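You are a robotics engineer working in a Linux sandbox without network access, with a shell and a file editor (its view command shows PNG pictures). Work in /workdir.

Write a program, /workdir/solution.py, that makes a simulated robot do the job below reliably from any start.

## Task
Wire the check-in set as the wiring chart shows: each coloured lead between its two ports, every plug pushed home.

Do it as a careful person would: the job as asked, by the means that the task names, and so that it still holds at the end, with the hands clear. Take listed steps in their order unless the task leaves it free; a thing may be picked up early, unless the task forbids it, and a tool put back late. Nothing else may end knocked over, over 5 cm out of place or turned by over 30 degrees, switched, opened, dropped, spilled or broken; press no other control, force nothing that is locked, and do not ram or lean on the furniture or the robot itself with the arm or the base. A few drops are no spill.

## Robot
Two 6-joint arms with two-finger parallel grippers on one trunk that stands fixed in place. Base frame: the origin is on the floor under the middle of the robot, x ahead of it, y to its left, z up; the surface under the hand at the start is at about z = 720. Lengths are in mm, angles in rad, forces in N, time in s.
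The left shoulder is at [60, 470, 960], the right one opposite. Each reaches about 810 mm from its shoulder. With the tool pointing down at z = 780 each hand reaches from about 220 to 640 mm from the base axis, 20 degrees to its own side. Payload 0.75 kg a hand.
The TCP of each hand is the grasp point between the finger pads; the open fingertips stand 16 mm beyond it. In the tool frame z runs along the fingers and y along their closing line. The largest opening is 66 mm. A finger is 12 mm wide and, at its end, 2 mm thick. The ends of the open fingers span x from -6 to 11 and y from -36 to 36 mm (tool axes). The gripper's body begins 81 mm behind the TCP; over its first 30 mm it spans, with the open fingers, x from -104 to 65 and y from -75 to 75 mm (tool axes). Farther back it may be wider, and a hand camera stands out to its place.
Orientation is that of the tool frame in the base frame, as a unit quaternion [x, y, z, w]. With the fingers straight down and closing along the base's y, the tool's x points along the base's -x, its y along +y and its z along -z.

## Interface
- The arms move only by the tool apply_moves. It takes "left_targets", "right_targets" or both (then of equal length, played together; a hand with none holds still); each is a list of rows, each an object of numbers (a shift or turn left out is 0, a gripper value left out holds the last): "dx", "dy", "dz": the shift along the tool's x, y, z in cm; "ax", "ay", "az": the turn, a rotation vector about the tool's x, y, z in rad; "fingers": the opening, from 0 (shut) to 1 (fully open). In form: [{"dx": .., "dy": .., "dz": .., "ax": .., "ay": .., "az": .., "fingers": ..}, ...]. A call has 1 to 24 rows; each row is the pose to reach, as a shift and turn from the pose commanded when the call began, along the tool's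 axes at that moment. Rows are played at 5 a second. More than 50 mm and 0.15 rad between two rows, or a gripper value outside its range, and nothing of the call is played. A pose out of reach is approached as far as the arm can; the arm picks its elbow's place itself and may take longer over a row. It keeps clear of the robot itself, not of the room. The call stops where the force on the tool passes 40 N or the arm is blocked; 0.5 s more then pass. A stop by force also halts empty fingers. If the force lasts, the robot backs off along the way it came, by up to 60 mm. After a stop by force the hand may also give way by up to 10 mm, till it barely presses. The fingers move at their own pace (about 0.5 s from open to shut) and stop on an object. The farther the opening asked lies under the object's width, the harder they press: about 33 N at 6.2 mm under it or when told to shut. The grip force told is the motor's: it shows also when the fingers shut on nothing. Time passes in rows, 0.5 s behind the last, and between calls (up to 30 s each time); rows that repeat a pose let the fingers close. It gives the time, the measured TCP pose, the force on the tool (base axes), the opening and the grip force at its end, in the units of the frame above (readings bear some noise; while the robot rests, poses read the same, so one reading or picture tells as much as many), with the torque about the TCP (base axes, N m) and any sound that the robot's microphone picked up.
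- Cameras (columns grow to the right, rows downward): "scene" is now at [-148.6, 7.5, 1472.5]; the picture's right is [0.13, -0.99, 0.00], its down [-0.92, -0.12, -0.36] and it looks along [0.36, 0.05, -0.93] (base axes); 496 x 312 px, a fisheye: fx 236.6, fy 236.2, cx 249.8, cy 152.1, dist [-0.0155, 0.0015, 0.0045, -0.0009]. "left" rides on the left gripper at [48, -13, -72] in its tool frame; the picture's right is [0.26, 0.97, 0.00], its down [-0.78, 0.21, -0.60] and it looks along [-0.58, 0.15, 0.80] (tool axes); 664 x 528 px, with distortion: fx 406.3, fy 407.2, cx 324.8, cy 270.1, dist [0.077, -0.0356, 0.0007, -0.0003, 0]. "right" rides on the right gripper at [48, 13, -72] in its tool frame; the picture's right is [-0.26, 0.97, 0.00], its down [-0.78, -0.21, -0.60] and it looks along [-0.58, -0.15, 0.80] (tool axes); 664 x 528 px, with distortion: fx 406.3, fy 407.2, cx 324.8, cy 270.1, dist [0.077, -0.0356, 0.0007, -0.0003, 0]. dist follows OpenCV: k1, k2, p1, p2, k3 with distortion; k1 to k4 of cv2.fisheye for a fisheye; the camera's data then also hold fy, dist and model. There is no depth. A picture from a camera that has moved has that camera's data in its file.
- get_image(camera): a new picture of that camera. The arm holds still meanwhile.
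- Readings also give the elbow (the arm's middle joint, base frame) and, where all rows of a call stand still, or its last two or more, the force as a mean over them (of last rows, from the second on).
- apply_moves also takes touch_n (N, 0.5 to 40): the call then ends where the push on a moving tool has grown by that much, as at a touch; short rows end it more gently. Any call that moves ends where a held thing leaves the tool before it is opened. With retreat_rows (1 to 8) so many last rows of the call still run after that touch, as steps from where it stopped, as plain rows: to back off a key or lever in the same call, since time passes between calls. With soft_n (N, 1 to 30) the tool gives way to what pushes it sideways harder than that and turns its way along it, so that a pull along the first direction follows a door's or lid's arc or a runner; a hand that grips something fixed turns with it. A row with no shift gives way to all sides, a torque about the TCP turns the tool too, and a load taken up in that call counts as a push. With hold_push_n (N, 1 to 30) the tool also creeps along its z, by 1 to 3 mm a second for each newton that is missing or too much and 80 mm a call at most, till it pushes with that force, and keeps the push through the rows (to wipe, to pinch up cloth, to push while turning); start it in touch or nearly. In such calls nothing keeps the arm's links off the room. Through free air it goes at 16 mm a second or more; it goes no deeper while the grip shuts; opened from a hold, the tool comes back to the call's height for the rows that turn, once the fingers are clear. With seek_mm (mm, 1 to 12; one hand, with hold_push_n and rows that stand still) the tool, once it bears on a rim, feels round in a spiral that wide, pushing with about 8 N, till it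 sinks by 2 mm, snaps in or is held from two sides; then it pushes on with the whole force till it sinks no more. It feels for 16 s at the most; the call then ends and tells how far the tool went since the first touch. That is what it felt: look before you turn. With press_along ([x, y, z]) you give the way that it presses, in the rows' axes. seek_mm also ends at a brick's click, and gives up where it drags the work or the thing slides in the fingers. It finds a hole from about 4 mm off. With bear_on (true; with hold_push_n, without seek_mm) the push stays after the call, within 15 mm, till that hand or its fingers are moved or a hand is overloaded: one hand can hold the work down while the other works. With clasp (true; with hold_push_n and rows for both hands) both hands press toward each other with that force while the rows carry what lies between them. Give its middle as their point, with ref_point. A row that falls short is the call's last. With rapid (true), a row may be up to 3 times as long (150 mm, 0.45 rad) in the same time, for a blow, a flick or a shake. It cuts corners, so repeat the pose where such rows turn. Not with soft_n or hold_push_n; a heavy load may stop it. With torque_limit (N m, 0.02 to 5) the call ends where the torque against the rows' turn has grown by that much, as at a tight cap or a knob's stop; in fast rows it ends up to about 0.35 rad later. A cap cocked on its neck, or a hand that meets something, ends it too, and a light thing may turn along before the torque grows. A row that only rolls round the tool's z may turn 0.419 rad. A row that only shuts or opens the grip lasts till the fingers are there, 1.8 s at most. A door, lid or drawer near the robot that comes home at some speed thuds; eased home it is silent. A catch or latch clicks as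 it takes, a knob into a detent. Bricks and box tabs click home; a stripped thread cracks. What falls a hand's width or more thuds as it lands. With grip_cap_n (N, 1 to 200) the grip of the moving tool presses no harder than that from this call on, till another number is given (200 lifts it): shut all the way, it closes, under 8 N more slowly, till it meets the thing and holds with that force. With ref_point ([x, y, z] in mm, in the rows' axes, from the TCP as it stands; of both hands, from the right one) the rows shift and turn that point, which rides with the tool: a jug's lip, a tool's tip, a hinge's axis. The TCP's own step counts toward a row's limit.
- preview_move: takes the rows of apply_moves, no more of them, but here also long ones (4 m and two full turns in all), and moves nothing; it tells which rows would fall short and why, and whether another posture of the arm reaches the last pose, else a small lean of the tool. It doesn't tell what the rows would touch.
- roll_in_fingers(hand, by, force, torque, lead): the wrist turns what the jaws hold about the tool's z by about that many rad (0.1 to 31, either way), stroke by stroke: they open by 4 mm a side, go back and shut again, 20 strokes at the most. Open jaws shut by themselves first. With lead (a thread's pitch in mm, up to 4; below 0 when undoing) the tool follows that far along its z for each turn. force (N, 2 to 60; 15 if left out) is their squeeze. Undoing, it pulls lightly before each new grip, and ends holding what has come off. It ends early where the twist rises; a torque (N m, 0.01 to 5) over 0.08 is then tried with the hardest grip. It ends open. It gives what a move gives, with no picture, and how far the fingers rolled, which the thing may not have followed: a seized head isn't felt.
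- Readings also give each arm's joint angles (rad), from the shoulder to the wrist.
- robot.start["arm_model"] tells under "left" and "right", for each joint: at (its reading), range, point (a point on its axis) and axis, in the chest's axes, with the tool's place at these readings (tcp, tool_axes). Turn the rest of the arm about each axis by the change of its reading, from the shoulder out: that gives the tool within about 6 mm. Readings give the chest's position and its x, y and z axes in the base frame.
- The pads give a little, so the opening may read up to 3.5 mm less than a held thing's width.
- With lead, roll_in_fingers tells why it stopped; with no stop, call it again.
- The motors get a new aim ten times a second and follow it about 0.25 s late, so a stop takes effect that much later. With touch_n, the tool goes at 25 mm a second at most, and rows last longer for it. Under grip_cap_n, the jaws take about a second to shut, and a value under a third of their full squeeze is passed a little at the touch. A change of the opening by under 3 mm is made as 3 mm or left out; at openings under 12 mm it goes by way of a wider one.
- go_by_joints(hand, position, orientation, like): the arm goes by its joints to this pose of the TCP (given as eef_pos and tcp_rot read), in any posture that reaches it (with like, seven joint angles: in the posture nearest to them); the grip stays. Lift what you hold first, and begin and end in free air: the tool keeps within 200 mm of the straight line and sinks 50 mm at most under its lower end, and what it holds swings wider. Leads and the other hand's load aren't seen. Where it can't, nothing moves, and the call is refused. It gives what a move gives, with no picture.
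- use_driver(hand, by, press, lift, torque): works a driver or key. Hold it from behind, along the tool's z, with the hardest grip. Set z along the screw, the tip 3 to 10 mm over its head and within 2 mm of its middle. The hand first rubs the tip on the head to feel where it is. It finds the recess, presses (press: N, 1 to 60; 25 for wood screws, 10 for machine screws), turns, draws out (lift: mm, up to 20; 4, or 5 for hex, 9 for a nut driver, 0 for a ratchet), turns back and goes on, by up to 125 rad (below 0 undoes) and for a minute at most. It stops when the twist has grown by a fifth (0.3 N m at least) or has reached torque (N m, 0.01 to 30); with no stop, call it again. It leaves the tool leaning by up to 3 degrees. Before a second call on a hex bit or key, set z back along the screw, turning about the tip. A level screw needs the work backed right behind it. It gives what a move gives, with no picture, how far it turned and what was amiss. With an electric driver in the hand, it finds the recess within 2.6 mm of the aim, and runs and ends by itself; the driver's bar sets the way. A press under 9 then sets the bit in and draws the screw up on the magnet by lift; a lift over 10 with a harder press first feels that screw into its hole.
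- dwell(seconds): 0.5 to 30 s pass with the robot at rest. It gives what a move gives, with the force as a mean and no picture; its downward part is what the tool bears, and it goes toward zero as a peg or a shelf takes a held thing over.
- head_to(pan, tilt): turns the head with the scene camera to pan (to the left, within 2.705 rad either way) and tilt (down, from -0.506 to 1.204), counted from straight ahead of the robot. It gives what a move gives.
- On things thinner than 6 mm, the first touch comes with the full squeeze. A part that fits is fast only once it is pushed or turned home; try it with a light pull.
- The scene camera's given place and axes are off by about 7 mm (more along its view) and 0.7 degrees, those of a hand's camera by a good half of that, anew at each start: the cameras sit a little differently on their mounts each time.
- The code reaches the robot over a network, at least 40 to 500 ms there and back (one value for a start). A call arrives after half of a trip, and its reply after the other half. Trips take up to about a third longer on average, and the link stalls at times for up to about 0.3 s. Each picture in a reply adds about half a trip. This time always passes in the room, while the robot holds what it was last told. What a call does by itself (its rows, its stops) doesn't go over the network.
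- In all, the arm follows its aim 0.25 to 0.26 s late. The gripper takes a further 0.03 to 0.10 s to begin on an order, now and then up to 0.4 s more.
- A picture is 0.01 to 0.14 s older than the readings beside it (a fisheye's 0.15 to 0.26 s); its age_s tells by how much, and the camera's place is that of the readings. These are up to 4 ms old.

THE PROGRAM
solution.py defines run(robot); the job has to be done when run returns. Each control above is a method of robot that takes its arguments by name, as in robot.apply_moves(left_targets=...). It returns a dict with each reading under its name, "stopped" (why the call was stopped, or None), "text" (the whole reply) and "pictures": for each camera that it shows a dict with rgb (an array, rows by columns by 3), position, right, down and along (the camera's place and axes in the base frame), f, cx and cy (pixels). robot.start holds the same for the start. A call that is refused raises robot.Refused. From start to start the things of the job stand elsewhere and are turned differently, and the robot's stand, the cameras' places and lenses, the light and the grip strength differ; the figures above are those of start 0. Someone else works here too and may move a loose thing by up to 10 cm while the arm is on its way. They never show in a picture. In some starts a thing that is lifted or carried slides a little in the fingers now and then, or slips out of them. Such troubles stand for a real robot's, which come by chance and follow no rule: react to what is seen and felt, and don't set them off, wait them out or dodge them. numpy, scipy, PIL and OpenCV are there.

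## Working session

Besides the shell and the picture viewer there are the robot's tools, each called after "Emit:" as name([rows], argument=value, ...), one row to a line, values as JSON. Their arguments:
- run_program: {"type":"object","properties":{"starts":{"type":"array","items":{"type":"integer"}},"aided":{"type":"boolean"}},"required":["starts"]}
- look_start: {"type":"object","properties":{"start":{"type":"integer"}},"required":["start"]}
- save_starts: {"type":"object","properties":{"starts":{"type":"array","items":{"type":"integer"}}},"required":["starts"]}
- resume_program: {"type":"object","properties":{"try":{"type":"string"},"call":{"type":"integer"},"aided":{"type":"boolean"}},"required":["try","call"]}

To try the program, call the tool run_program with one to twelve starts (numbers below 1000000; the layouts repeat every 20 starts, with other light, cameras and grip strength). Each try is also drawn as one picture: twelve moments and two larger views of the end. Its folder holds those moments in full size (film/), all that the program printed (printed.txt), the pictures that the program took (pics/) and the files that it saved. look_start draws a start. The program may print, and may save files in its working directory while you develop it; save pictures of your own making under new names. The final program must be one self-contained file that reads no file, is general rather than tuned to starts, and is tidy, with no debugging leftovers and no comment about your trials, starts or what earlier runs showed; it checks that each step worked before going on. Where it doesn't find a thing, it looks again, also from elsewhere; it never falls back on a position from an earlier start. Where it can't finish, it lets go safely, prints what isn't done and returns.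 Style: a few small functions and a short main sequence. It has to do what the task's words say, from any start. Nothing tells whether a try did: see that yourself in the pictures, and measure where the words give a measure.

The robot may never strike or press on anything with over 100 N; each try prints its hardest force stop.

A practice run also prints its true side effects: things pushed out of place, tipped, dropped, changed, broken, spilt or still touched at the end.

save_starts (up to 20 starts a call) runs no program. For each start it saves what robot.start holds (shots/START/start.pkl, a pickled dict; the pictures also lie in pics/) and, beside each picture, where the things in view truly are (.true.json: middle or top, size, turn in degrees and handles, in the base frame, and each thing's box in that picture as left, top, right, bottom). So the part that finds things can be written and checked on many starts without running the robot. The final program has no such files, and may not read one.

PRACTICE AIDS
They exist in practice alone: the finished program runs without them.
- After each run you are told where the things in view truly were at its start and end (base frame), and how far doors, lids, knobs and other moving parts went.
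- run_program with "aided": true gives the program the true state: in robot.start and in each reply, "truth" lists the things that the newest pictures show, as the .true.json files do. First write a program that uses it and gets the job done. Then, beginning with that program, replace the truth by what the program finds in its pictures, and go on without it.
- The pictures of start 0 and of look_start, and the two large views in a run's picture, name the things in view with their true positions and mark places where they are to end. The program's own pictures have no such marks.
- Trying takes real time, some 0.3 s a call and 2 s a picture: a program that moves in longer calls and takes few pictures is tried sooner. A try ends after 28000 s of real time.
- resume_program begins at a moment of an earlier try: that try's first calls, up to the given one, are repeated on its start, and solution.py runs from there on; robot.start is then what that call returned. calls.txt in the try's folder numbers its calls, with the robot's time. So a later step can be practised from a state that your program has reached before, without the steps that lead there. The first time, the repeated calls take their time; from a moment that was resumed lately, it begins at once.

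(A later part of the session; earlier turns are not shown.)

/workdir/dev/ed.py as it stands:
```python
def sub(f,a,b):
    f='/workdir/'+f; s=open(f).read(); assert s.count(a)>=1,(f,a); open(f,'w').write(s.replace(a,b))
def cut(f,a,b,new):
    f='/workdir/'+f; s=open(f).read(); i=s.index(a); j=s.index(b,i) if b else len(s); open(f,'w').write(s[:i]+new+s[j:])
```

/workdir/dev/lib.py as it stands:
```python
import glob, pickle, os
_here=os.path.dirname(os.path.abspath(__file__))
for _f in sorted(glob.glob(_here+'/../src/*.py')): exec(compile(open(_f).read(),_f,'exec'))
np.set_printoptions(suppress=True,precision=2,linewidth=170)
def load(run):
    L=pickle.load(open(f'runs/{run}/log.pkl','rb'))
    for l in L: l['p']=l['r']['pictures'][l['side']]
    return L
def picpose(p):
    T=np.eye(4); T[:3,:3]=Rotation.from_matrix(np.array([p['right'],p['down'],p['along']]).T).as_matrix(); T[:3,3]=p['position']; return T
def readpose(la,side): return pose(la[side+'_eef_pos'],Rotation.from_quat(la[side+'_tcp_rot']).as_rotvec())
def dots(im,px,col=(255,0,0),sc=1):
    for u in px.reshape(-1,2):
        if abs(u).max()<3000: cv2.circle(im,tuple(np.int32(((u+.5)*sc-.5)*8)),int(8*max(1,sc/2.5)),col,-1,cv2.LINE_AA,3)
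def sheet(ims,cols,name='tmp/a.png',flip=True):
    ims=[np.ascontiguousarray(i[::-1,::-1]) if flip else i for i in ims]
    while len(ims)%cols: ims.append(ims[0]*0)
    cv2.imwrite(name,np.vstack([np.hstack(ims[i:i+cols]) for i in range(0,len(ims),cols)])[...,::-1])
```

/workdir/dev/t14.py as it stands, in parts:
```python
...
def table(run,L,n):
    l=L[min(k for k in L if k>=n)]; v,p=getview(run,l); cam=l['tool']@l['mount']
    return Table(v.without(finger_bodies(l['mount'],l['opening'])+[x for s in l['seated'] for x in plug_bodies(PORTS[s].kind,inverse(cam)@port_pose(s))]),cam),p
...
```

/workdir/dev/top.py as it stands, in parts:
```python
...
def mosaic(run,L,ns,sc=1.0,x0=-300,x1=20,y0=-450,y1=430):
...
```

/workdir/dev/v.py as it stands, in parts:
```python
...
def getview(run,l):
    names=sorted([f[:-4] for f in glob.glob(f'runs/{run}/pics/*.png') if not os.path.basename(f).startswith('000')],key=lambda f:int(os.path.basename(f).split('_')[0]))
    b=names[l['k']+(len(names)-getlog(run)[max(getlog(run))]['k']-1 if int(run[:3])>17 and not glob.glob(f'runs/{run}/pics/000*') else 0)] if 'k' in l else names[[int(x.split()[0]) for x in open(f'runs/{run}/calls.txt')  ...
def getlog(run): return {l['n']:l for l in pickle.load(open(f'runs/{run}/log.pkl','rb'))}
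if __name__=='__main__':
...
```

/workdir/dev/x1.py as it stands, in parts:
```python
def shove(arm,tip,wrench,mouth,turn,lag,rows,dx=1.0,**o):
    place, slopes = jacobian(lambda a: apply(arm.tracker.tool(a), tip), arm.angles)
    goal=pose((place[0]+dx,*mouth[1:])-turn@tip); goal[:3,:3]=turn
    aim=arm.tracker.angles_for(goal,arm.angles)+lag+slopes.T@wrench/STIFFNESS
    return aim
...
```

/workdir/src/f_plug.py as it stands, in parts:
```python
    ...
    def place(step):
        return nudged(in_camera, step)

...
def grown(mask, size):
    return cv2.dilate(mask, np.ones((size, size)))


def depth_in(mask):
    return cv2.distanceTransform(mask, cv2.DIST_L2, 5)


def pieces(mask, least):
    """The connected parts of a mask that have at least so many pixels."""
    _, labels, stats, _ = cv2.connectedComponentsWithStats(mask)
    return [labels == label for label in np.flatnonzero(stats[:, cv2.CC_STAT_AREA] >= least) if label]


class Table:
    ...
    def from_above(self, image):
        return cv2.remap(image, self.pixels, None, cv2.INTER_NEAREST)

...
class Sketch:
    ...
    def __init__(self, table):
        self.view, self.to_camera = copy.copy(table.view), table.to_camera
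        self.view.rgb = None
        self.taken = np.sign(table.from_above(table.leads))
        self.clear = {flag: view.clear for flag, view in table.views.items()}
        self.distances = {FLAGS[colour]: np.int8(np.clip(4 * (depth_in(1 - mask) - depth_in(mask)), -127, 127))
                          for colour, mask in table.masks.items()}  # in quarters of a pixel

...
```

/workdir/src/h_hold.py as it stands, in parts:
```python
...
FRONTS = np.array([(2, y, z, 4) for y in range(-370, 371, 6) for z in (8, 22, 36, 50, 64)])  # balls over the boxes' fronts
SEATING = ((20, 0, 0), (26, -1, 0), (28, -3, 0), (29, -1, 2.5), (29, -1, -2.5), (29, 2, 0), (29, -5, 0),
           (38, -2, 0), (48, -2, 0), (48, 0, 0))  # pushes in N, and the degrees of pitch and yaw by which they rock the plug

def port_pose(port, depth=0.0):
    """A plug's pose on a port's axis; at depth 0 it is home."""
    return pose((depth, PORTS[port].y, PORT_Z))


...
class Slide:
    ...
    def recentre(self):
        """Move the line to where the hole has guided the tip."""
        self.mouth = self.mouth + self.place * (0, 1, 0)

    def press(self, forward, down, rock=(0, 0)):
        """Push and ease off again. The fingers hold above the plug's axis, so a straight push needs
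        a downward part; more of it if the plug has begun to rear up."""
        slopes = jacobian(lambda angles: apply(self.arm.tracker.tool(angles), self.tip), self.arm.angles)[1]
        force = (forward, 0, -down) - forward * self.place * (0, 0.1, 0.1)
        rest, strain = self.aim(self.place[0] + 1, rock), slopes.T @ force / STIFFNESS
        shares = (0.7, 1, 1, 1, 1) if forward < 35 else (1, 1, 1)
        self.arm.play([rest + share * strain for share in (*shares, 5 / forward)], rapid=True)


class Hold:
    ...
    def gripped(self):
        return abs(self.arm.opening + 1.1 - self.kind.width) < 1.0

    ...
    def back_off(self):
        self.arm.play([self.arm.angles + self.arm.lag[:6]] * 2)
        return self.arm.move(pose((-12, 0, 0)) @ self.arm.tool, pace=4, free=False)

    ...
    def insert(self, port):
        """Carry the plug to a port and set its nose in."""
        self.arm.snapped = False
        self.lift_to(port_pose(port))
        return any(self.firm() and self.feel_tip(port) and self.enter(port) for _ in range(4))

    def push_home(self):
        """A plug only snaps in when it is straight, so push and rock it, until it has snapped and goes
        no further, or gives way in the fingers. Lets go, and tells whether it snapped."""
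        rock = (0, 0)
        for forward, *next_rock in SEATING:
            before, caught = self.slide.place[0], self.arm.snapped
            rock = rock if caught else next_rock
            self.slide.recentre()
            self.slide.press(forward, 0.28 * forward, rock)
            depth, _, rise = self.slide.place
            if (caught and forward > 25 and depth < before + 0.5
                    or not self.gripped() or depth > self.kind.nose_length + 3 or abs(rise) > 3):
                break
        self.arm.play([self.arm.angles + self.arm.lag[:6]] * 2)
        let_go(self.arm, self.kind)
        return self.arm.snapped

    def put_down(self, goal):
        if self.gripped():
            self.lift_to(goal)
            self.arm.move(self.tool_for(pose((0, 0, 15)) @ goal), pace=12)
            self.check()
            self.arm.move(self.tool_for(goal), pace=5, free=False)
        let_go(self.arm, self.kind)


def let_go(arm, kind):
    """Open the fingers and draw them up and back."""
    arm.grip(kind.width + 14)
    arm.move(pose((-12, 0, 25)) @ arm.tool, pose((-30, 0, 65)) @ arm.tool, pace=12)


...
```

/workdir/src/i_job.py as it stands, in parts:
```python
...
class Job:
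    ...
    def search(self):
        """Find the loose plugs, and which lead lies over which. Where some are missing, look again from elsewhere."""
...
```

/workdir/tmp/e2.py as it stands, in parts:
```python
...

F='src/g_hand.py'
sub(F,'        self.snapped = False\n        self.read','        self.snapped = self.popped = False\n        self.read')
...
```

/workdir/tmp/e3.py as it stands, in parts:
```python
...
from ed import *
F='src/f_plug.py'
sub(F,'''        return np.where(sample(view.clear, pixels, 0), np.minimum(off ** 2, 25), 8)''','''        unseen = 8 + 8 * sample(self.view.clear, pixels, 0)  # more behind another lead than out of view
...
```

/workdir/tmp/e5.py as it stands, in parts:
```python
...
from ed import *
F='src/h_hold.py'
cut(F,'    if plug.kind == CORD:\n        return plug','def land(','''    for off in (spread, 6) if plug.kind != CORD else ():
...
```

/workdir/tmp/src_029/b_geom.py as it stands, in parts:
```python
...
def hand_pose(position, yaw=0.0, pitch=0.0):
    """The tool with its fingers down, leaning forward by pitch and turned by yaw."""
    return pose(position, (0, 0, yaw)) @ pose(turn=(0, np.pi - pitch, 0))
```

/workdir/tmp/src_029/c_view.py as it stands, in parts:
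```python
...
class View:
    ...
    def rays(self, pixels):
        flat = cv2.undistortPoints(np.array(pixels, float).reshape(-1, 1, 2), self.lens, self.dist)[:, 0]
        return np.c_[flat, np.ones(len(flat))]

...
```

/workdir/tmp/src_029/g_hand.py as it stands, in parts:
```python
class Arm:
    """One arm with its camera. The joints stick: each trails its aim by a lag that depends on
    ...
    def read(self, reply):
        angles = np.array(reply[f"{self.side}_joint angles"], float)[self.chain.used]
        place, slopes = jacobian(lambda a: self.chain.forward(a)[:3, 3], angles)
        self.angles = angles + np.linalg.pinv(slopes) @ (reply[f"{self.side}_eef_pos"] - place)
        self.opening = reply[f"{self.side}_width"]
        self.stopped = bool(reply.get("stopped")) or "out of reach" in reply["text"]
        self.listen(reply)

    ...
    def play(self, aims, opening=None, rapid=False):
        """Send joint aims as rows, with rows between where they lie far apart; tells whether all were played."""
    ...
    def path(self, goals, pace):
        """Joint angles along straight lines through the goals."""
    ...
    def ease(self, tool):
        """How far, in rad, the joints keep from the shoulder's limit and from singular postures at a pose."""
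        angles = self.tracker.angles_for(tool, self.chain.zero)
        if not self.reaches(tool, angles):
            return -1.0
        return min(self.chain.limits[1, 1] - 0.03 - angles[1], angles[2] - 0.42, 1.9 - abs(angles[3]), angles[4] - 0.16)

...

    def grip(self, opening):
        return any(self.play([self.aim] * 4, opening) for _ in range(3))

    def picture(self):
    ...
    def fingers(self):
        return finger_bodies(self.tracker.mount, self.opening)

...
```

```bash
cd /workdir; cat > tmp/e.py <<'E'
import sys; sys.path.insert(0,'/workdir/dev')
from ed import *
sub('src/f_plug.py','np.int8(np.clip(4 * (depth_in(1 - mask) - depth_in(mask)), -127, 127))','np.int8(4 * np.clip(depth_in(1 - mask) - depth_in(mask), -31, 31))')
cut('src/h_hold.py','SEATING = ','\n\ndef port_pose','''SEATING = ((22, 0, 0), (28, 0, 0), (33, -2.5, 0), (35, 2, 0), (35, -1, 2.5), (35, -1, -2.5), (35, -5, 0),
           (42, -1, 0), (50, -1, 0))  # pushes in N, with the degrees of pitch and yaw by which they rock the plug
FINISHING = (35, 35, 42)  # pushes in N, after the snap
''')
cut('src/h_hold.py','    def push_home(self):','    def put_down','''    def shove(self, force, rock):
        """Push a plug whose nose is in its port; tells whether it has kept its place in the fingers."""
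        self.slide.recentre()
        self.slide.press(force, 0.28 * force, rock)
        depth, _, rise = self.slide.place
        return self.gripped() and depth < self.kind.nose_length + 3 and abs(rise) < 3

    def push_home(self):
        """A plug only snaps in when it is straight, so push and rock it until it does, and then push
        until it goes no further. Lets go, and tells whether it snapped."""
        for force, *rock in SEATING:
            if not self.shove(force, rock) or self.arm.snapped:
                break
        for force in FINISHING if self.arm.snapped else ():
            before = self.slide.place[0]
            if not self.shove(force, np.divide(rock, 2)) or self.slide.place[0] < before + 0.5:
                break
        self.arm.relax()
        let_go(self.arm, self.kind)
        return self.arm.snapped

''')
sub('src/h_hold.py','if forward < 35 else','if forward < 40 else')
sub('src/h_hold.py','''        self.arm.play([self.arm.angles + self.arm.lag[:6]] * 2)
        return self.arm.move''','''        self.arm.relax()
        return self.arm.move''')
sub('src/g_hand.py','''    def grip(self, opening):
        return any(self.play([self.aim] * 4, opening) for _ in range(3))
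''','''    def relax(self, opening=None, rows=2):
        """Aim at where the joints are, so that the hand presses on nothing."""
        return self.play([self.angles + self.lag[:6]] * rows, opening)

    def grip(self, opening):
        return any(self.relax(opening, 4) for _ in range(3))
''')
E
python3 tmp/e.py; python3 dev/build.py dev/log.py; grep "OVER\|SEARCH\|DONE" runs/036_start52/log.txt | cut -c1-330; cat dev/top.py; cat dev/t28.py
```

```text
1589 lines
[43] OVER {('orange', 'blue'): 2}
[43] SEARCH from 11 [('oA', [-86, 29, -6], 0.98), ('oC', [-78, 154, -5], 1.0), ('gA', [-48, 226, 29], 0.98), ('rDC', [-27, -345, 20], 1.0), ('rDC', [-71, -221, 20], 1.0), ('gC', [-112, 341, 29], 0.95), ('bLAN', [-17, 86, -15], 1.0), ('bLAN', [-52, -41, -15], 1.0)]
[110] DONE [43] r30 bLAN [-52, -41, -15] f0.7 in@5 ok@28-29/1.5,0.1 x-1.2 DOOR LOCKS
[125] OVER {('orange', 'blue'): 3}
[125] SEARCH from 110 [('oA', [-81, 24, 8], 0.95), ('oC', [-78, 154, -5], 1.0), ('gA', [-48, 226, 29], 0.64), ('rDC', [-27, -345, 20], 0.98), ('rDC', [-72, -221, 20], 0.96), ('gC', [-112, 342, 29], 0.93), ('bLAN', [-17, 90, 32], 1.0)]
[194] DONE [125] l30 oC [-78, 154, -5] f-0.3 in@15 ok@20-26/0.8,-0.3 x-0.0 KEY WRITER
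[211] OVER {('orange', 'blue'): 5, ('orange', 'green'): 2}
[211] SEARCH from 194 [('oA', [-79, 10, -17], 1.0), ('gA', [-48, 226, 29], 0.88), ('rDC', [-71, -221, 20], 0.98), ('rDC', [-27, -346, 20], 0.98), ('gC', [-112, 341, 29], 0.91), ('bLAN', [-17, 90, 32], 0.93)]
[280] DONE [211] r35 oA [-79, 10, -17] f1.1 in@10 ok@26-28ss/1.1,-0.6 x-0.2 USB 2
[295] OVER {('orange', 'blue'): 6, ('orange', 'green'): 2}
[295] SEARCH from 280 [('gA', [-48, 226, 29], 0.62), ('gC', [-112, 342, 29], 0.96), ('bLAN', [-19, 90, 42], 1.0), ('rDC', [-26, -345, 20], 0.94), ('rDC', [-72, -221, 20], 0.91)]
[311] DONE [295] DRAW bLAN [-19, 90, 42] drag r0.5 [-100, 21, 38] by [-56.3   0. ] L(0,0,21)r5 w1.9
[326] OVER {('orange', 'blue'): 7, ('orange', 'green'): 2}
[326] SEARCH from 311 [('gA', [-48, 225, 28], 0.71), ('gC', [-112, 342, 29], 0.85), ('bLAN', [-63, 69, 44], 0.93), ('rDC', [-27, -346, 20], 1.0), ('rDC', [-71, -222, 20], 0.98)]
[353] DONE [327] r30 bLAN [-63, 69, 44] L(16,0,0,32)r5 put
[370] OVER {('orange', 'blue'): 7, ('orange', 'green'): 2}
[370] SEARCH from 353 [('gA', [-48, 226, 29], 0.93), ('gC', [-112, 341, 29], 0.96), ('bLAN', [-78, -25, -6], 0.89), ('rDC', [-27, -345, 20], 1.0), ('rDC', [-72, -221, 19], 0.99)]
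[435] DONE [370] l30 gA [-48, 226, 29] f1.1 in@5 ok@26-28ss/1.4,0.4 x-0.3 USB 1
[450] OVER {('orange', 'blue'): 7, ('orange', 'green'): 2, ('green', 'orange'): 1}
[450] SEARCH from 435 [('gC', [-113, 343, 46], 0.74), ('bLAN', [-77, -25, -6], 0.95), ('rDC', [-26, -345, 20], 0.98), ('rDC', [-72, -221, 20], 0.96)]
[522] DONE [451] l30 gC [-113, 343, 46] f-0.1 in@15 ok@20-28/0.3,-0.5 x-0.2 PRINTER
[533] OVER {('orange', 'blue'): 7, ('orange', 'green'): 2, ('green', 'orange'): 2}
[533] SEARCH from 522 [('bLAN', [-77, -24, -6], 0.96), ('rDC', [-71, -221, 20], 0.98), ('rDC', [-26, -346, 20], 0.92)]
[600] DONE [533] r16 rDC [-71, -221, 20] f1.5 in@5 ok@26-28/0.5,-1.1 x-1.2 DC IN
[610] OVER {('orange', 'blue'): 7, ('orange', 'green'): 2, ('green', 'orange'): 3, ('red', 'blue'): 1}
[610] SEARCH from 600 [('bLAN', [-77, -21, -4], 0.93), ('rDC', [-28, -347, -35], 1.0)]
[677] DONE [610] r25 rDC [-28, -347, -35] f0.0 in@5 ok@26-28/0.8,-0.9 x-0.2 POWER
[683] OVER {('orange', 'blue'): 7, ('orange', 'green'): 2, ('green', 'orange'): 3, ('red', 'blue'): 2}
[683] SEARCH from 677 [('bLAN', [-77, -17, -1], 0.96)]
[750] DONE [683] r30 bLAN [-77, -17, -1] f0.6 in@5 ok@26-28s/1.8,-0.3 x0.3 LAN 2
import sys,re; sys.path.insert(0,'dev')
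from v import *
# top.py run cols scale [idx...] : mosaic from above of each search
def mosaic(run,L,ns,sc=1.0,x0=-300,x1=20,y0=-450,y1=430):
    X,Y=np.meshgrid(np.arange(x1,x0,-1/sc),np.arange(y1,y0,-1/sc),indexing='ij'); G=np.stack([X,Y,0*X+4],-1)
    out=np.zeros(X.shape+(3,),np.uint8); best=np.full(X.shape,1e9)
    for n in ns:
        l=L[n]; v,p=getview(run,l); cam=l['tool']@l['mount']; v=v.without(finger_bodies(l['mount'],l['opening']))
        px=v.project(apply(inverse(cam),G)).astype(np.float32)
        ok=cv2.remap(v.clear,px,None,cv2.INTER_NEAREST)>0
        d=np.where(ok,np.hypot(Y-cam[1,3],0.3*(X-cam[0,3]))/cam[2,3],1e9); m=d<best
        out[m]=cv2.remap(p['rgb'],px,None,cv2.INTER_LINEAR)[m]; best=np.minimum(best,d)
    for q in PORTS.values(): cv2.circle(out,(int((y1-q.y)*sc),int(x1*sc)),3,(255,0,255),-1)
    return out
if __name__=='__main__':
    run=sys.argv[1]; L=getlog(run); cols=int(sys.argv[2]); sc=float(sys.argv[3]); ims=[]
    S=[(int(m[2]),int(m[1])) for m in (re.match(r'\[(\d+)\] SEARCH from (\d+)',l) for l in open(f'runs/{run}/log.txt')) if m]
    for k,(a,b) in enumerate(S):
        if len(sys.argv)>4 and str(k) not in sys.argv[4:]: continue
        im=mosaic(run,L,[n for n in L if a<n<=b],sc); cv2.putText(im,f"{k}: {b}",(5,18),0,.6,(0,255,255),2); ims.append(im)
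    sheet(ims,cols,flip=False)
import sys,re,time; sys.path.insert(0,'dev')
from v import *
from t14 import table
from top import mosaic
# t28.py cols run:n ... : replay the search that ends at n; draw courses; tell what take() would do with every plug
def replay(run,n):
    L=getlog(run); k=int(run.split('start')[1])%20
    a,b=[(int(m[2]),int(m[1])) for m in (re.match(r'\[(\d+)\] SEARCH from (\d+)',x) for x in open(f'runs/{run}/log.txt')) if m and abs(int(m[1])-n)<3][0]
    ns=[x for x in L if a<x<=b]
    class R: start=pickle.load(open(f'shots/{k}/start.pkl','rb'))
    R.start.setdefault('text',''); Arm.park=lambda s:None; job=Job(R); job.seated=set(L[ns[0]]['seated'])|({'LAN 2'} if run in('017_start23','017_start26') and n>600 else set())
    for x in L:
        if x<=b: job.arms[L[x]['side']=='right'].tracker.state=L[x]['state']
    TT=[table(run,L,x)[0] for x in ns]; job.sketches=[Sketch(t) for t in TT]; job.plugs=distinct(p for t in TT for p in t.plugs(job.open_ports()))
    return job,L,ns
if __name__=='__main__':
    ims=[]; I=lambda M:np.r_[M[:2,3],np.degrees(heading(M[:,0]))].round().astype(int).tolist()
    def pick_up(arm,plug,ld,pitch,seated): print('     pick',arm.side,round(np.degrees(pitch)),np.round(ld),round(room(plug,O,ld),1)); return True
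    def drag(arm,piece,ld,pitch,shift,seated): print('     drag',arm.side,pitch,I(piece.pose),shift,np.round(ld),round(room(piece,O,ld),1))
    import lib; lib.pick_up=pick_up; lib.drag=drag
    for spec in sys.argv[2:]:
        run,n=spec.split(':'); job,L,ns=replay(run,int(n)); im=mosaic(run,L,ns,0.9); t0=time.time()
        for p in job.plugs+seated_plugs(job.seated):
            for x,y,z,r in course(p,job.sketches): cv2.circle(im,(int((430-y)*.9),int((20-x)*.9)),2,(255,255,0) if p.pose[2,3]>20 else (255,255,255),-1)
        print(spec,len(ns),round(time.time()-t0,1))
        for plug,port in job.pairs():
            O=job.others(plug); print('  ',plug.colour,I(plug.pose),port,end=''); t0=time.time(); r=job.take(plug,port)
        cv2.putText(im,spec[4:],(5,18),0,.6,(0,255,255),2); ims.append(im)
    sheet(ims,int(sys.argv[1]),flip=False)
```

```bash
cd /workdir; python3 dev/top.py 036_start52 2 0.8 0 1 2 3 4 5 6 9
```

```text
(no output)
```

View /workdir/tmp/a.png

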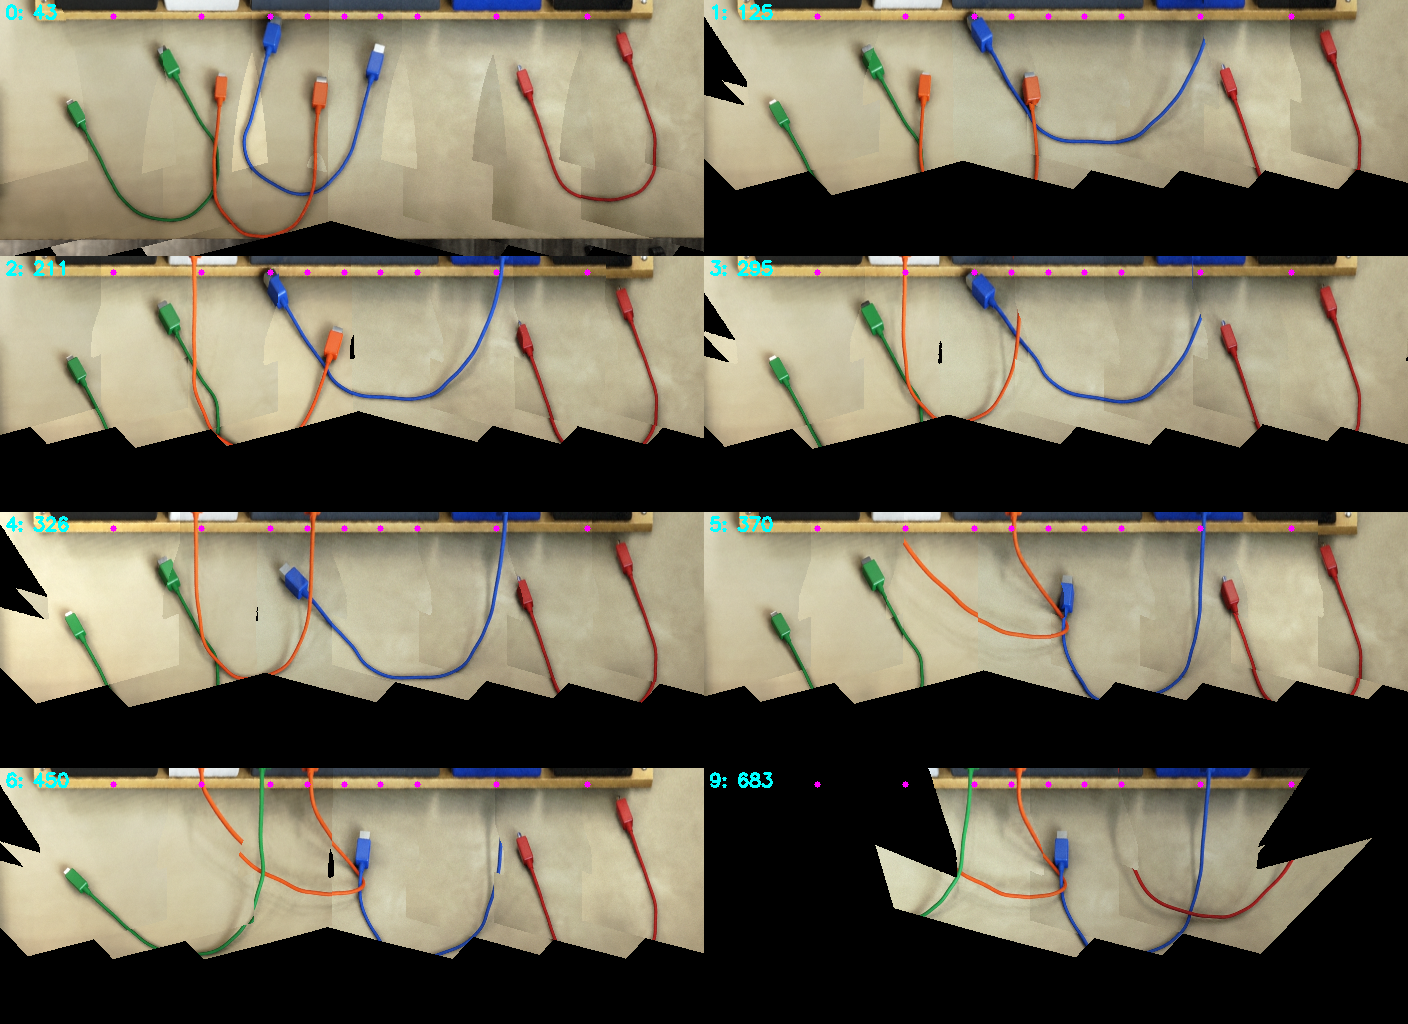

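```bash
cd /workdir; cat > dev/t35.py <<'E'
import sys,re,glob; sys.path.insert(0,'dev')
from v import *
from top import mosaic
import os
ims=[]
for S in map(int,sys.argv[1:]):
    for d in sorted(glob.glob(f'runs/0*_start{S}'))[::-1]:
        if os.path.exists(d+'/log.pkl') and 'SEARCH' in open(d+'/log.txt').read() and 'CAL' in open(d+'/log.txt').read() or d[5:8]=='024': break
    run=d[5:]; L=getlog(run); t=open(d+'/log.txt').read()
    m=re.search(r'\[(\d+)\] SEARCH from (\d+)',t); a,b=int(m[2]),int(m[1])
    im=mosaic(run,L,[n for n in L if a<n<=b],0.62); cv2.putText(im,f"{S}",(5,18),0,.6,(0,255,255),2); ims.append(im)
    print(run,re.search(r'OVER (.*)',t)[1])
sheet(ims,3,flip=False)
E
python3 dev/t35.py 40 41 42 43 44 45 46 47 48 49 50 51 52 53 54 55 56 57 58 19
```

```text
024_start40 {('orange', 'green'): 2, ('red', 'blue'): 1}
024_start41 {('blue', 'orange'): 3, ('green', 'orange'): 1}
024_start42 {('orange', 'green'): 3, ('blue', 'orange'): 2}
026_start43 {}
026_start44 {('orange', 'blue'): 3}
024_start45 {('orange', 'green'): 2, ('green', 'orange'): 1, ('orange', 'blue'): 2}
024_start46 {}
024_start47 {('blue', 'red'): 4, ('blue', 'orange'): 4}
024_start48 {('blue', 'orange'): 3}
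026_start49 {('green', 'orange'): 3, ('blue', 'red'): 2}
024_start50 {('blue', 'orange'): 1}
026_start51 {('orange', 'green'): 2, ('red', 'blue'): 2}
036_start52 {('orange', 'blue'): 2}
036_start53 {('orange', 'blue'): 2}
036_start54 {}
029_start55 {('orange', 'blue'): 2}
036_start56 {}
029_start57 {('green', 'orange'): 3}
029_start58 {('blue', 'orange'): 3}
017_start19 {('green', 'orange'): 2}
```

View /workdir/tmp/a.png

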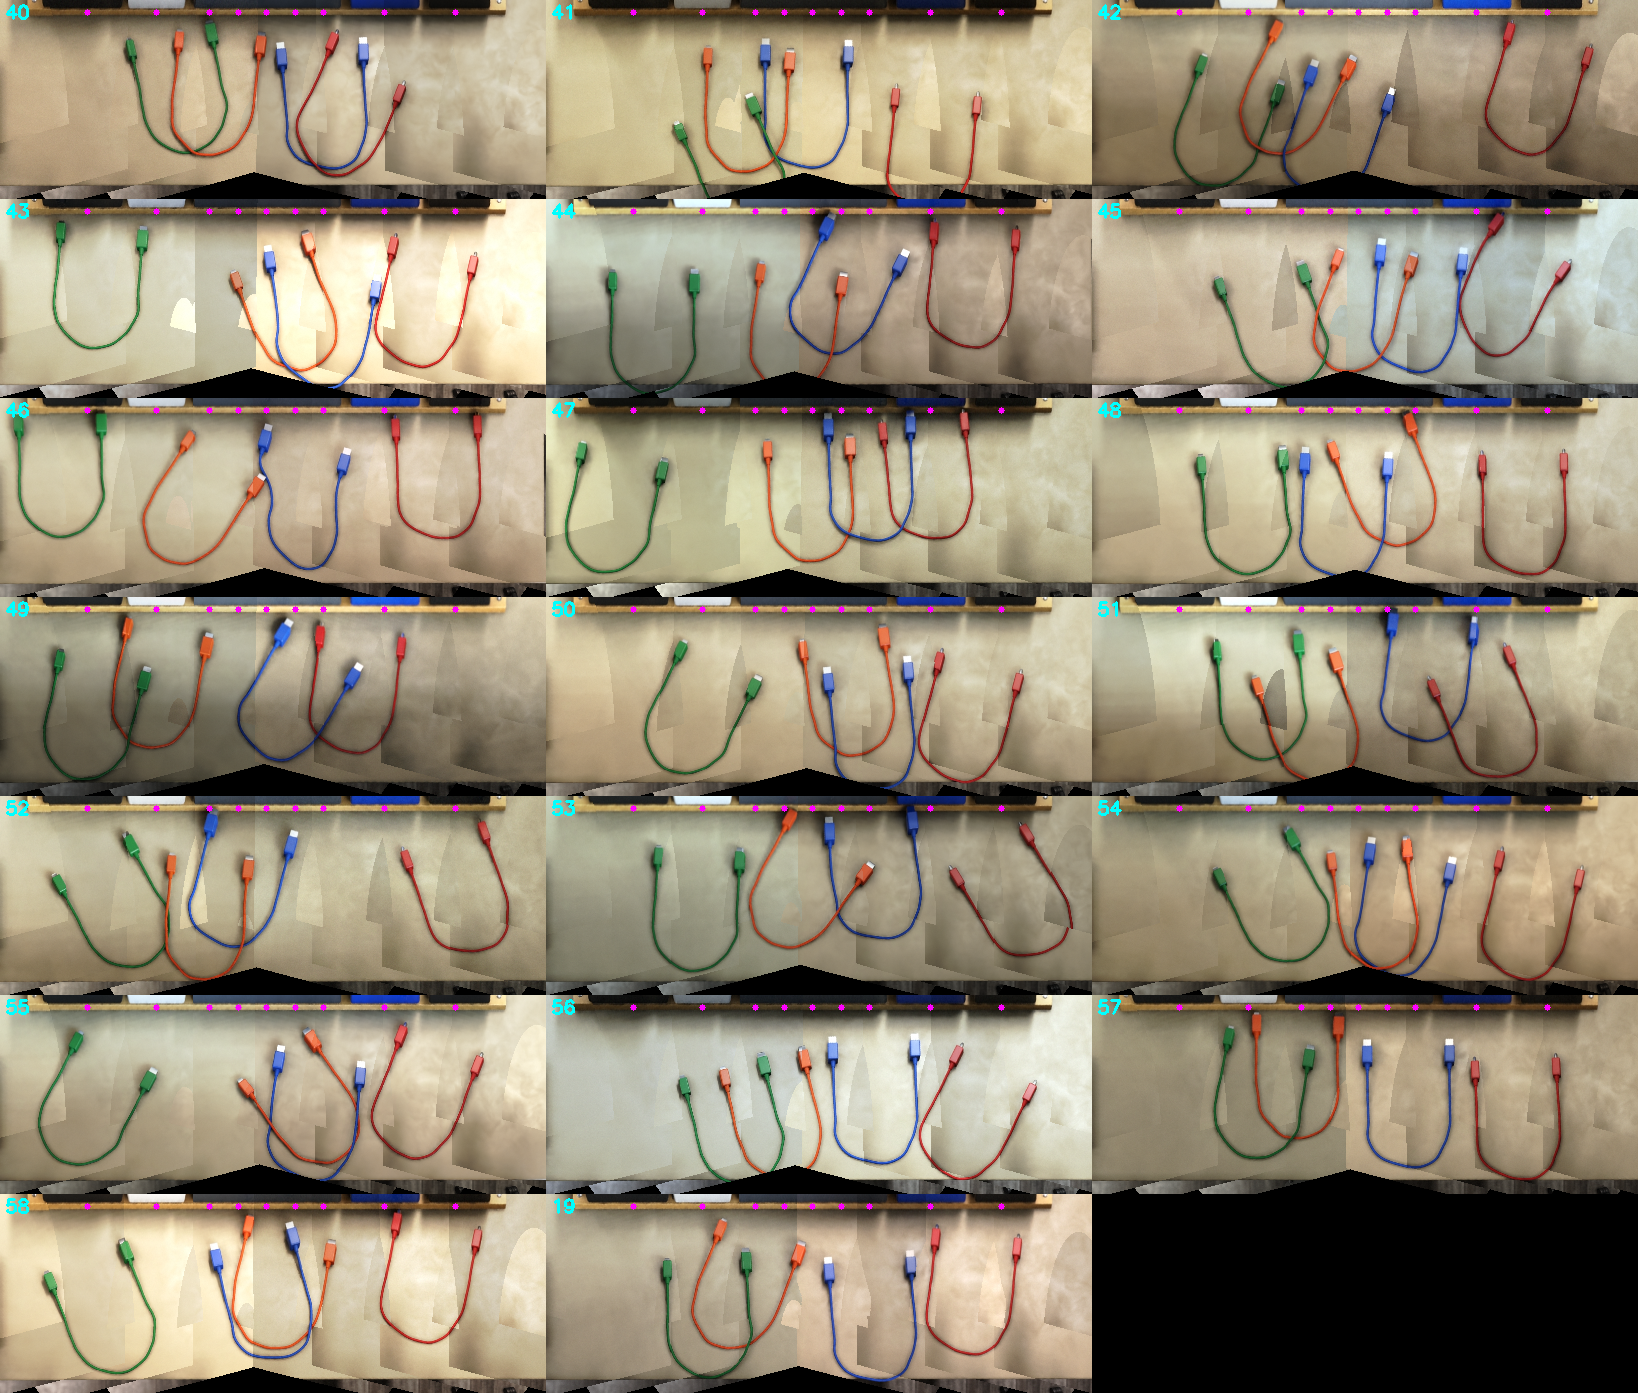

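```bash
cd /workdir; cat dev/v.py dev/t14.py | head -60; cat > dev/t36.py <<'E'
import sys,re,glob,os; sys.path.insert(0,'dev')
from v import *
from t14 import table
# crops of every contact zone in the first search
ims=[]
for run in sys.argv[1:]:
    L=getlog(run); t=open(f'runs/{run}/log.txt').read(); m=re.search(r'\[(\d+)\] SEARCH from (\d+)',t); a,b=int(m[2]),int(m[1])
    for n in [n for n in L if a<n<=b]:
        T=table(run,L,n)[0]
        masks={c:T.from_above(m) for c,m in T.masks.items()}; shown=T.from_above(T.view.clear); rgb=T.from_above(T.view.rgb)
        for pair in combinations(masks,2):
            for zone in pieces(grown(grown(masks[pair[0]],4)*grown(masks[pair[1]],4),13),1):
                r,c=np.argwhere(zone).mean(0).astype(int); cnt=[len(pieces(masks[k]*zone,8)) for k in pair]
                P=lambda im:np.pad(im,((30,30),(30,30),(0,0)))[r:r+60,c:c+60][::-1,::-1]
                mk=np.stack([masks['orange'],masks['green'],masks['blue']],-1)*200+zone[...,None]*40
                im=cv2.resize(np.hstack([P(rgb),P(mk)]).astype(np.uint8),None,fx=2,fy=2,interpolation=0)
                cv2.putText(im,f"{run[9:]}:{n} {pair[0][0]}{cnt[0]}{pair[1][0]}{cnt[1]} {'' if shown[zone].all() else 'hid'} {r-300},{c-520}",(2,12),0,.42,(255,255,0),1); ims.append(im)
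sheet(ims,6,flip=False)
E
python3 dev/t36.py 026_start43 036_start54 036_start56 024_start50 024_start45 029_start55 029_start58
```

```text
import sys; sys.path.insert(0,'dev')
from lib import *
import json
def getview(run,l):
    names=sorted([f[:-4] for f in glob.glob(f'runs/{run}/pics/*.png') if not os.path.basename(f).startswith('000')],key=lambda f:int(os.path.basename(f).split('_')[0]))
    b=names[l['k']+(len(names)-getlog(run)[max(getlog(run))]['k']-1 if int(run[:3])>17 and not glob.glob(f'runs/{run}/pics/000*') else 0)] if 'k' in l else names[[int(x.split()[0]) for x in open(f'runs/{run}/calls.txt') if 'get_image' in x].index(l['n'])]; p=json.load(open(b+'.json')); p['rgb']=np.ascontiguousarray(cv2.imread(b+'.png')[...,::-1]); return View(p),p
def getlog(run): return {l['n']:l for l in pickle.load(open(f'runs/{run}/log.pkl','rb'))}
if __name__=='__main__':
    # v.py run cols scale size idx...
    run=sys.argv[1]; L=getlog(run); cols=int(sys.argv[2]); sc=float(sys.argv[3]); sz=int(sys.argv[4]); ims=[]
    for i in map(int,sys.argv[5:]):
        l=L[min(k for k in L if k>=i)]; v,p=getview(run,l); cam=l['tool']@l['mount']
        im=cv2.resize(p['rgb'],None,fx=sc,fy=sc,interpolation=cv2.INTER_CUBIC)
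        if not os.environ.get('RAW'):
            near=apply(inverse(cam),PORT_EDGES[:,0]); dots(im,v.project(near[near[:,2]>30]),(255,0,255),sc)
            for col,k,c,m in l['fits'][-1:]: dots(im,v.project(apply(c,outline(Kind(*k),c)[:,0])),(255,255,0),sc)
        if sz:
            u=v.project(apply(inverse(l['mount']),[-10,0,16])); im=cv2.getRectSubPix(im,(int(sz*sc),int(sz*sc)),tuple(u*sc))
        im=np.ascontiguousarray(im[::-1,::-1]); cv2.putText(im,f"{l['n']}",(5,18),0,.6,(0,255,255),2); ims.append(im)
    sheet(ims,cols,flip=False)
import sys; sys.path.insert(0,'dev')
from v import *
import time
# t14.py run n,n,n colour x y ... : cords round a plug from logged looks
def table(run,L,n):
    l=L[min(k for k in L if k>=n)]; v,p=getview(run,l); cam=l['tool']@l['mount']
    return Table(v.without(finger_bodies(l['mount'],l['opening'])+[x for s in l['seated'] for x in plug_bodies(PORTS[s].kind,inverse(cam)@port_pose(s))]),cam),p
def draw(cords,kind,ld=None,sc=3):
    im=np.full((136*sc,94*sc,3),255,np.uint8); P=lambda x,y:(int((47-y)*sc),int((56-x)*sc))
    for x,y,z in cords[np.argsort(cords[:,2])]: cv2.rectangle(im,P(x+1,y+1),P(x-1,y-1),(int(z*5.5),0,int(255-z*5.5)),-1)
    cv2.rectangle(im,P(0,kind.width/2),P(-kind.length,-kind.width/2),(0,160,0),2)
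    if ld: xc=15.5-kind.length+ld[0]; cv2.rectangle(im,P(xc+6,ld[1]+ld[3]/2+2),P(xc-6,ld[1]-ld[3]/2-2),(0,0,0),2)
    return im
if __name__=='__main__':
    ims=[]
    for spec in sys.argv[1:]:
        run,ns,col,x,y=spec.split(':'); L=getlog(run); T=[table(run,L,int(n)) for n in ns.split(',')]; t0=time.time()
        fits=[next((p for p in t.plugs(set(LEADS)) if p.colour==col and np.hypot(*(p.pose[:2,3]-(int(x),int(y))))<20),None) for t,_ in T]
        best=max(filter(None,fits),key=lambda f:f.quality); cords=cords_round([(t,f or best) for (t,_),f in zip(T,fits)])
        W=sorted(landings(best.kind),key=lambda w:w[1]-room(cords,best.kind,w[0]))
        print(spec,[f and round(f.quality,2) for f in fits],len(cords),[(tuple(w[0]),round(room(cords,best.kind,w[0]),1)) for w in W[:2]],round(time.time()-t0,1))
        ims.append(np.hstack([cv2.resize(T[0][1]['rgb'][::-1,::-1],(513,408)),draw(cords,best.kind,W[0][0])]))
    sheet(ims,2,flip=False)
```

View /workdir/tmp/a.png

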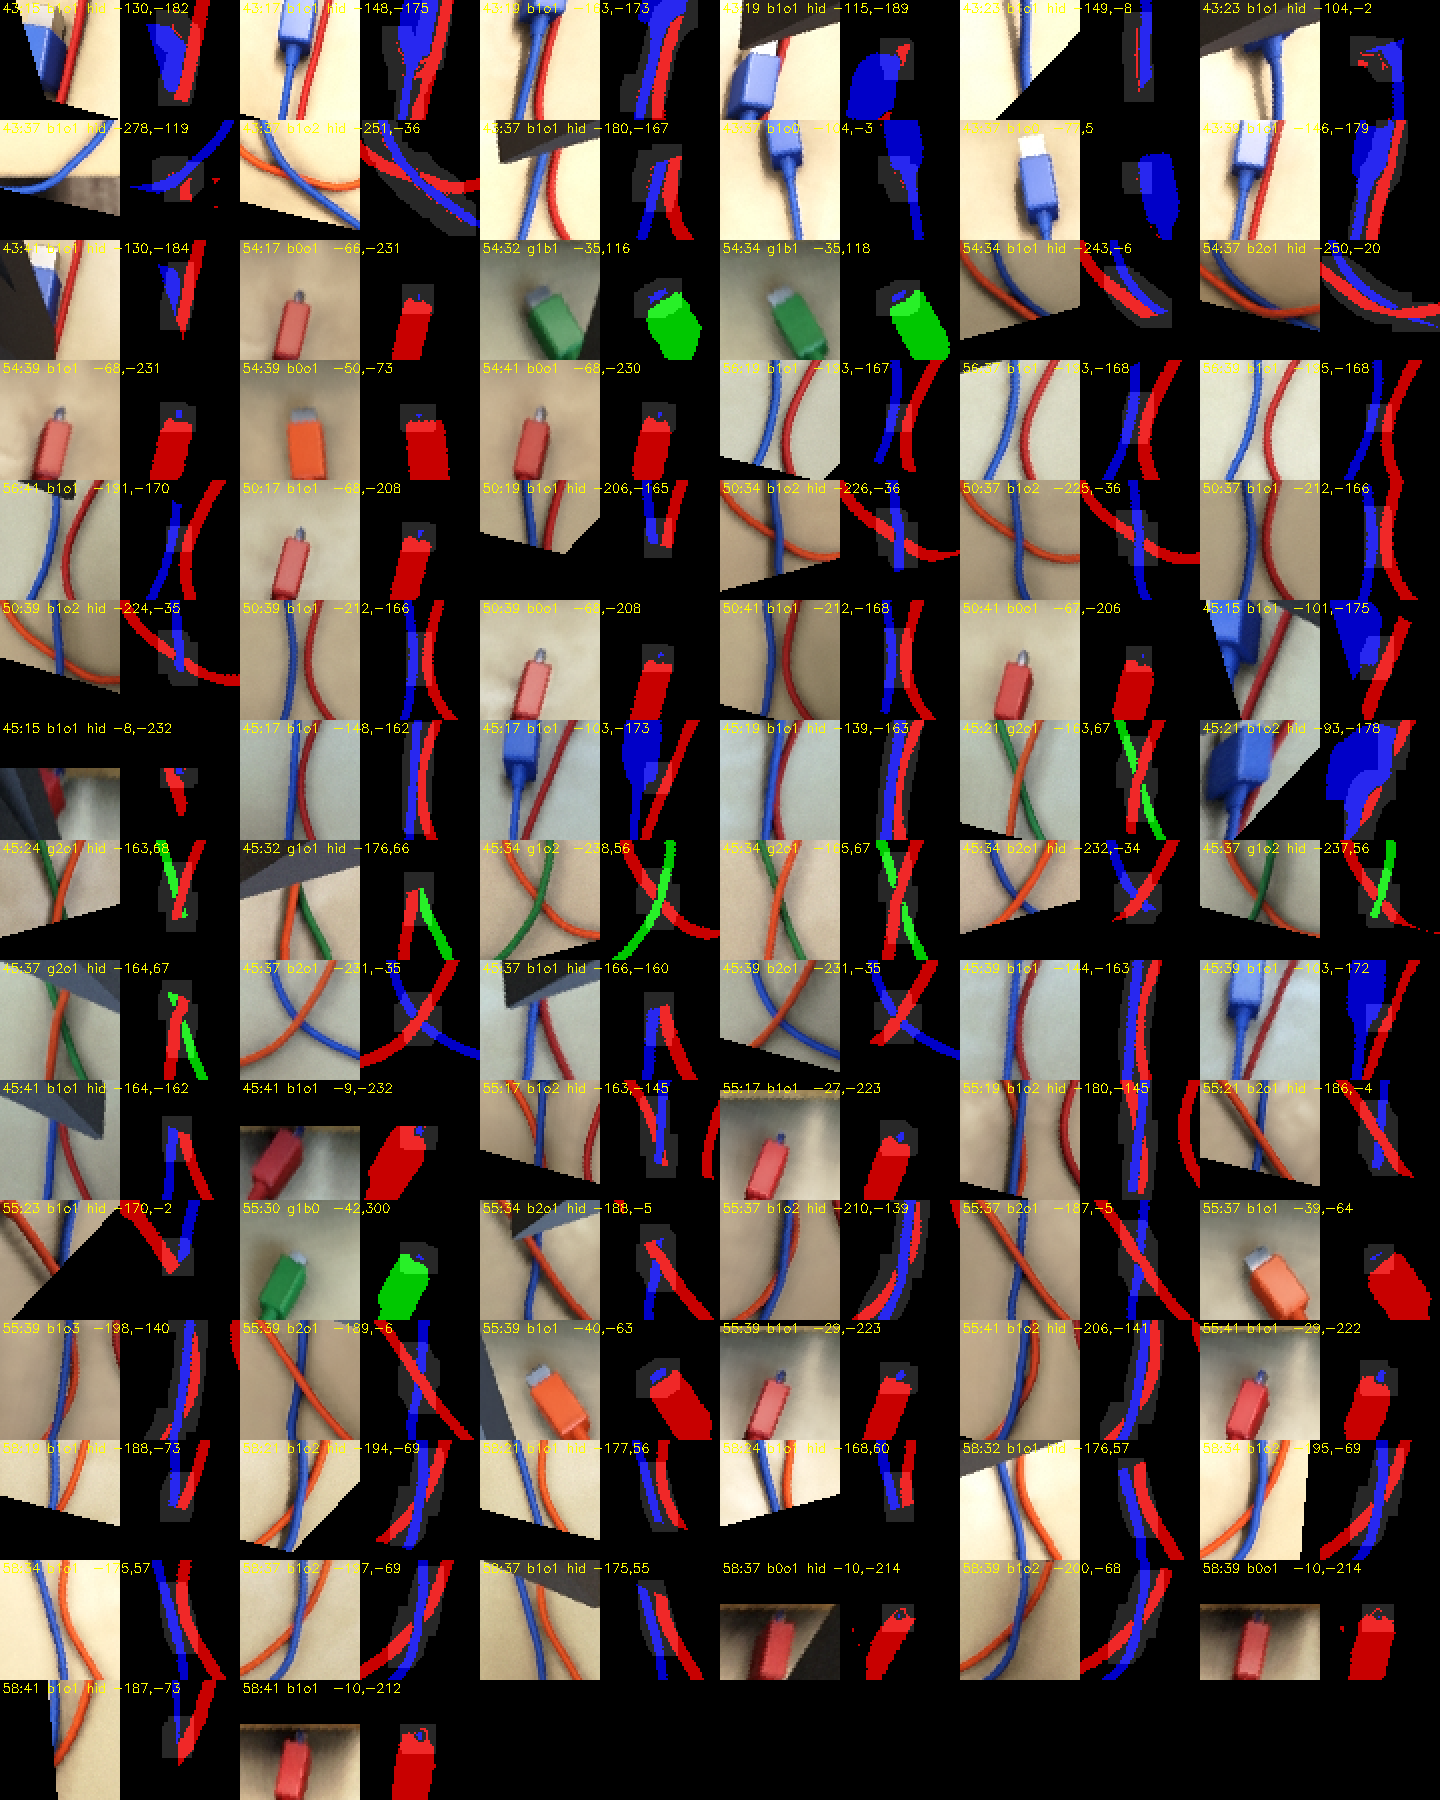

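```bash
cd /workdir; cat dev/lib.py; cat > dev/t37.py <<'E'
import sys; sys.path.insert(0,'dev')
from v import *
for run in ('029_start53','029_start52','029_start54'):
    L=getlog(run)
    class R: start=pickle.load(open(f'shots/{run[9:]}/start.pkl','rb'))
    R.start.setdefault('text',''); Arm.park=lambda s:None; job=Job(R)
    for x in L:
        a=job.arms[L[x]['side']=='right']; a.tracker.state=L[x]['state']; a.tracker.mount=L[x]['mount']
    v=getview(run,L[max(L)])[0]
    for x,z,lean in ((-205,180,-10),(-205,180,-20),(-215,185,-20),(-205,190,-25),(-225,200,-15)):
        out=[]
        for y in range(-365,386,75):
            t=hand_pose((x,y,z),0,np.radians(lean)); out.append(round(max(a.ease(t) for a in job.arms),2))
        cam=t@job.arms[0].tracker.mount; r=v.rays([(100,4),(332,4),(560,4),(100,523),(332,523),(560,523)])@cam[:3,:3].T
        print(run,job.arms[0].tracker.state[:2].round(),(x,z,lean),np.array(out).tolist(),(cam[0,3]-r[:,0]/r[:,2]*cam[2,3]).round())
E
python3 dev/t37.py
```

```text
import glob, pickle, os
_here=os.path.dirname(os.path.abspath(__file__))
for _f in sorted(glob.glob(_here+'/../src/*.py')): exec(compile(open(_f).read(),_f,'exec'))
np.set_printoptions(suppress=True,precision=2,linewidth=170)
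def load(run):
    L=pickle.load(open(f'runs/{run}/log.pkl','rb'))
    for l in L: l['p']=l['r']['pictures'][l['side']]
    return L
def picpose(p):
    T=np.eye(4); T[:3,:3]=Rotation.from_matrix(np.array([p['right'],p['down'],p['along']]).T).as_matrix(); T[:3,3]=p['position']; return T
def readpose(la,side): return pose(la[side+'_eef_pos'],Rotation.from_quat(la[side+'_tcp_rot']).as_rotvec())
def dots(im,px,col=(255,0,0),sc=1):
    for u in px.reshape(-1,2):
        if abs(u).max()<3000: cv2.circle(im,tuple(np.int32(((u+.5)*sc-.5)*8)),int(8*max(1,sc/2.5)),col,-1,cv2.LINE_AA,3)
def sheet(ims,cols,name='tmp/a.png',flip=True):
    ims=[np.ascontiguousarray(i[::-1,::-1]) if flip else i for i in ims]
    while len(ims)%cols: ims.append(ims[0]*0)
    cv2.imwrite(name,np.vstack([np.hstack(ims[i:i+cols]) for i in range(0,len(ims),cols)])[...,::-1])
029_start53 [491. -44.] (-205, 180, -10) [0.94, 0.93, 0.93, 0.97, 0.84, 0.63, 0.62, 0.82, 0.99, 1.01, 1.0] [-235. -267. -297.  195.  157.  108.]
029_start53 [491. -44.] (-205, 180, -20) [1.09, 1.08, 1.08, 0.93, 0.77, 0.56, 0.54, 0.75, 0.91, 1.05, 1.15] [-267. -301. -334.   80.   56.   24.]
029_start53 [491. -44.] (-215, 185, -20) [1.1, 1.09, 1.08, 0.96, 0.79, 0.59, 0.57, 0.77, 0.94, 1.08, 1.17] [-278. -312. -346.   76.   52.   18.]
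029_start53 [491. -44.] (-205, 190, -25) [1.19, 1.15, 1.04, 0.91, 0.74, 0.53, 0.51, 0.72, 0.88, 1.02, 1.12] [-287. -324. -361.   50.   29.   -0.]
029_start53 [491. -44.] (-225, 200, -15) [1.09, 1.07, 1.06, 1.04, 0.86, 0.65, 0.64, 0.85, 1.02, 1.14, 1.14] [-272. -307. -341.  138.  106.   64.]
029_start52 [522. -56.] (-205, 180, -10) [1.06, 1.06, 1.02, 0.89, 0.73, 0.52, 0.51, 0.73, 0.89, 1.02, 1.0] [-239. -270. -300.  195.  159.  111.]
029_start52 [522. -56.] (-205, 180, -20) [1.07, 1.02, 0.93, 0.8, 0.64, 0.42, 0.42, 0.64, 0.81, 0.94, 1.03] [-271. -305. -338.   80.   57.   25.]
029_start52 [522. -56.] (-215, 185, -20) [1.11, 1.05, 0.96, 0.83, 0.67, 0.46, 0.45, 0.67, 0.84, 0.97, 1.07] [-281. -316. -350.   76.   52.   20.]
029_start52 [522. -56.] (-205, 190, -25) [1.03, 0.98, 0.89, 0.77, 0.61, 0.38, 0.37, 0.61, 0.77, 0.9, 1.0] [-290. -328. -365.   50.   29.    1.]
029_start52 [522. -56.] (-225, 200, -15) [1.2, 1.16, 1.06, 0.92, 0.75, 0.54, 0.53, 0.75, 0.92, 1.06, 1.13] [-276. -311. -345.  138.  107.   66.]
029_start54 [482. -50.] (-205, 180, -10) [0.95, 0.94, 0.94, 0.98, 0.84, 0.64, 0.61, 0.82, 0.99, 0.99, 0.98] [-241. -273. -304.  195.  157.  107.]
029_start54 [482. -50.] (-205, 180, -20) [1.1, 1.09, 1.07, 0.93, 0.77, 0.57, 0.54, 0.75, 0.91, 1.05, 1.13] [-273. -308. -342.   80.   56.   23.]
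029_start54 [482. -50.] (-215, 185, -20) [1.11, 1.1, 1.1, 0.96, 0.79, 0.59, 0.56, 0.77, 0.94, 1.08, 1.14] [-284. -319. -354.   76.   51.   17.]
029_start54 [482. -50.] (-205, 190, -25) [1.2, 1.15, 1.04, 0.91, 0.74, 0.54, 0.51, 0.72, 0.88, 1.02, 1.12] [-293. -331. -369.   50.   28.   -1.]
029_start54 [482. -50.] (-225, 200, -15) [1.1, 1.08, 1.07, 1.04, 0.87, 0.66, 0.63, 0.84, 1.02, 1.11, 1.12] [-278. -314. -349.  138.  106.   63.]
```

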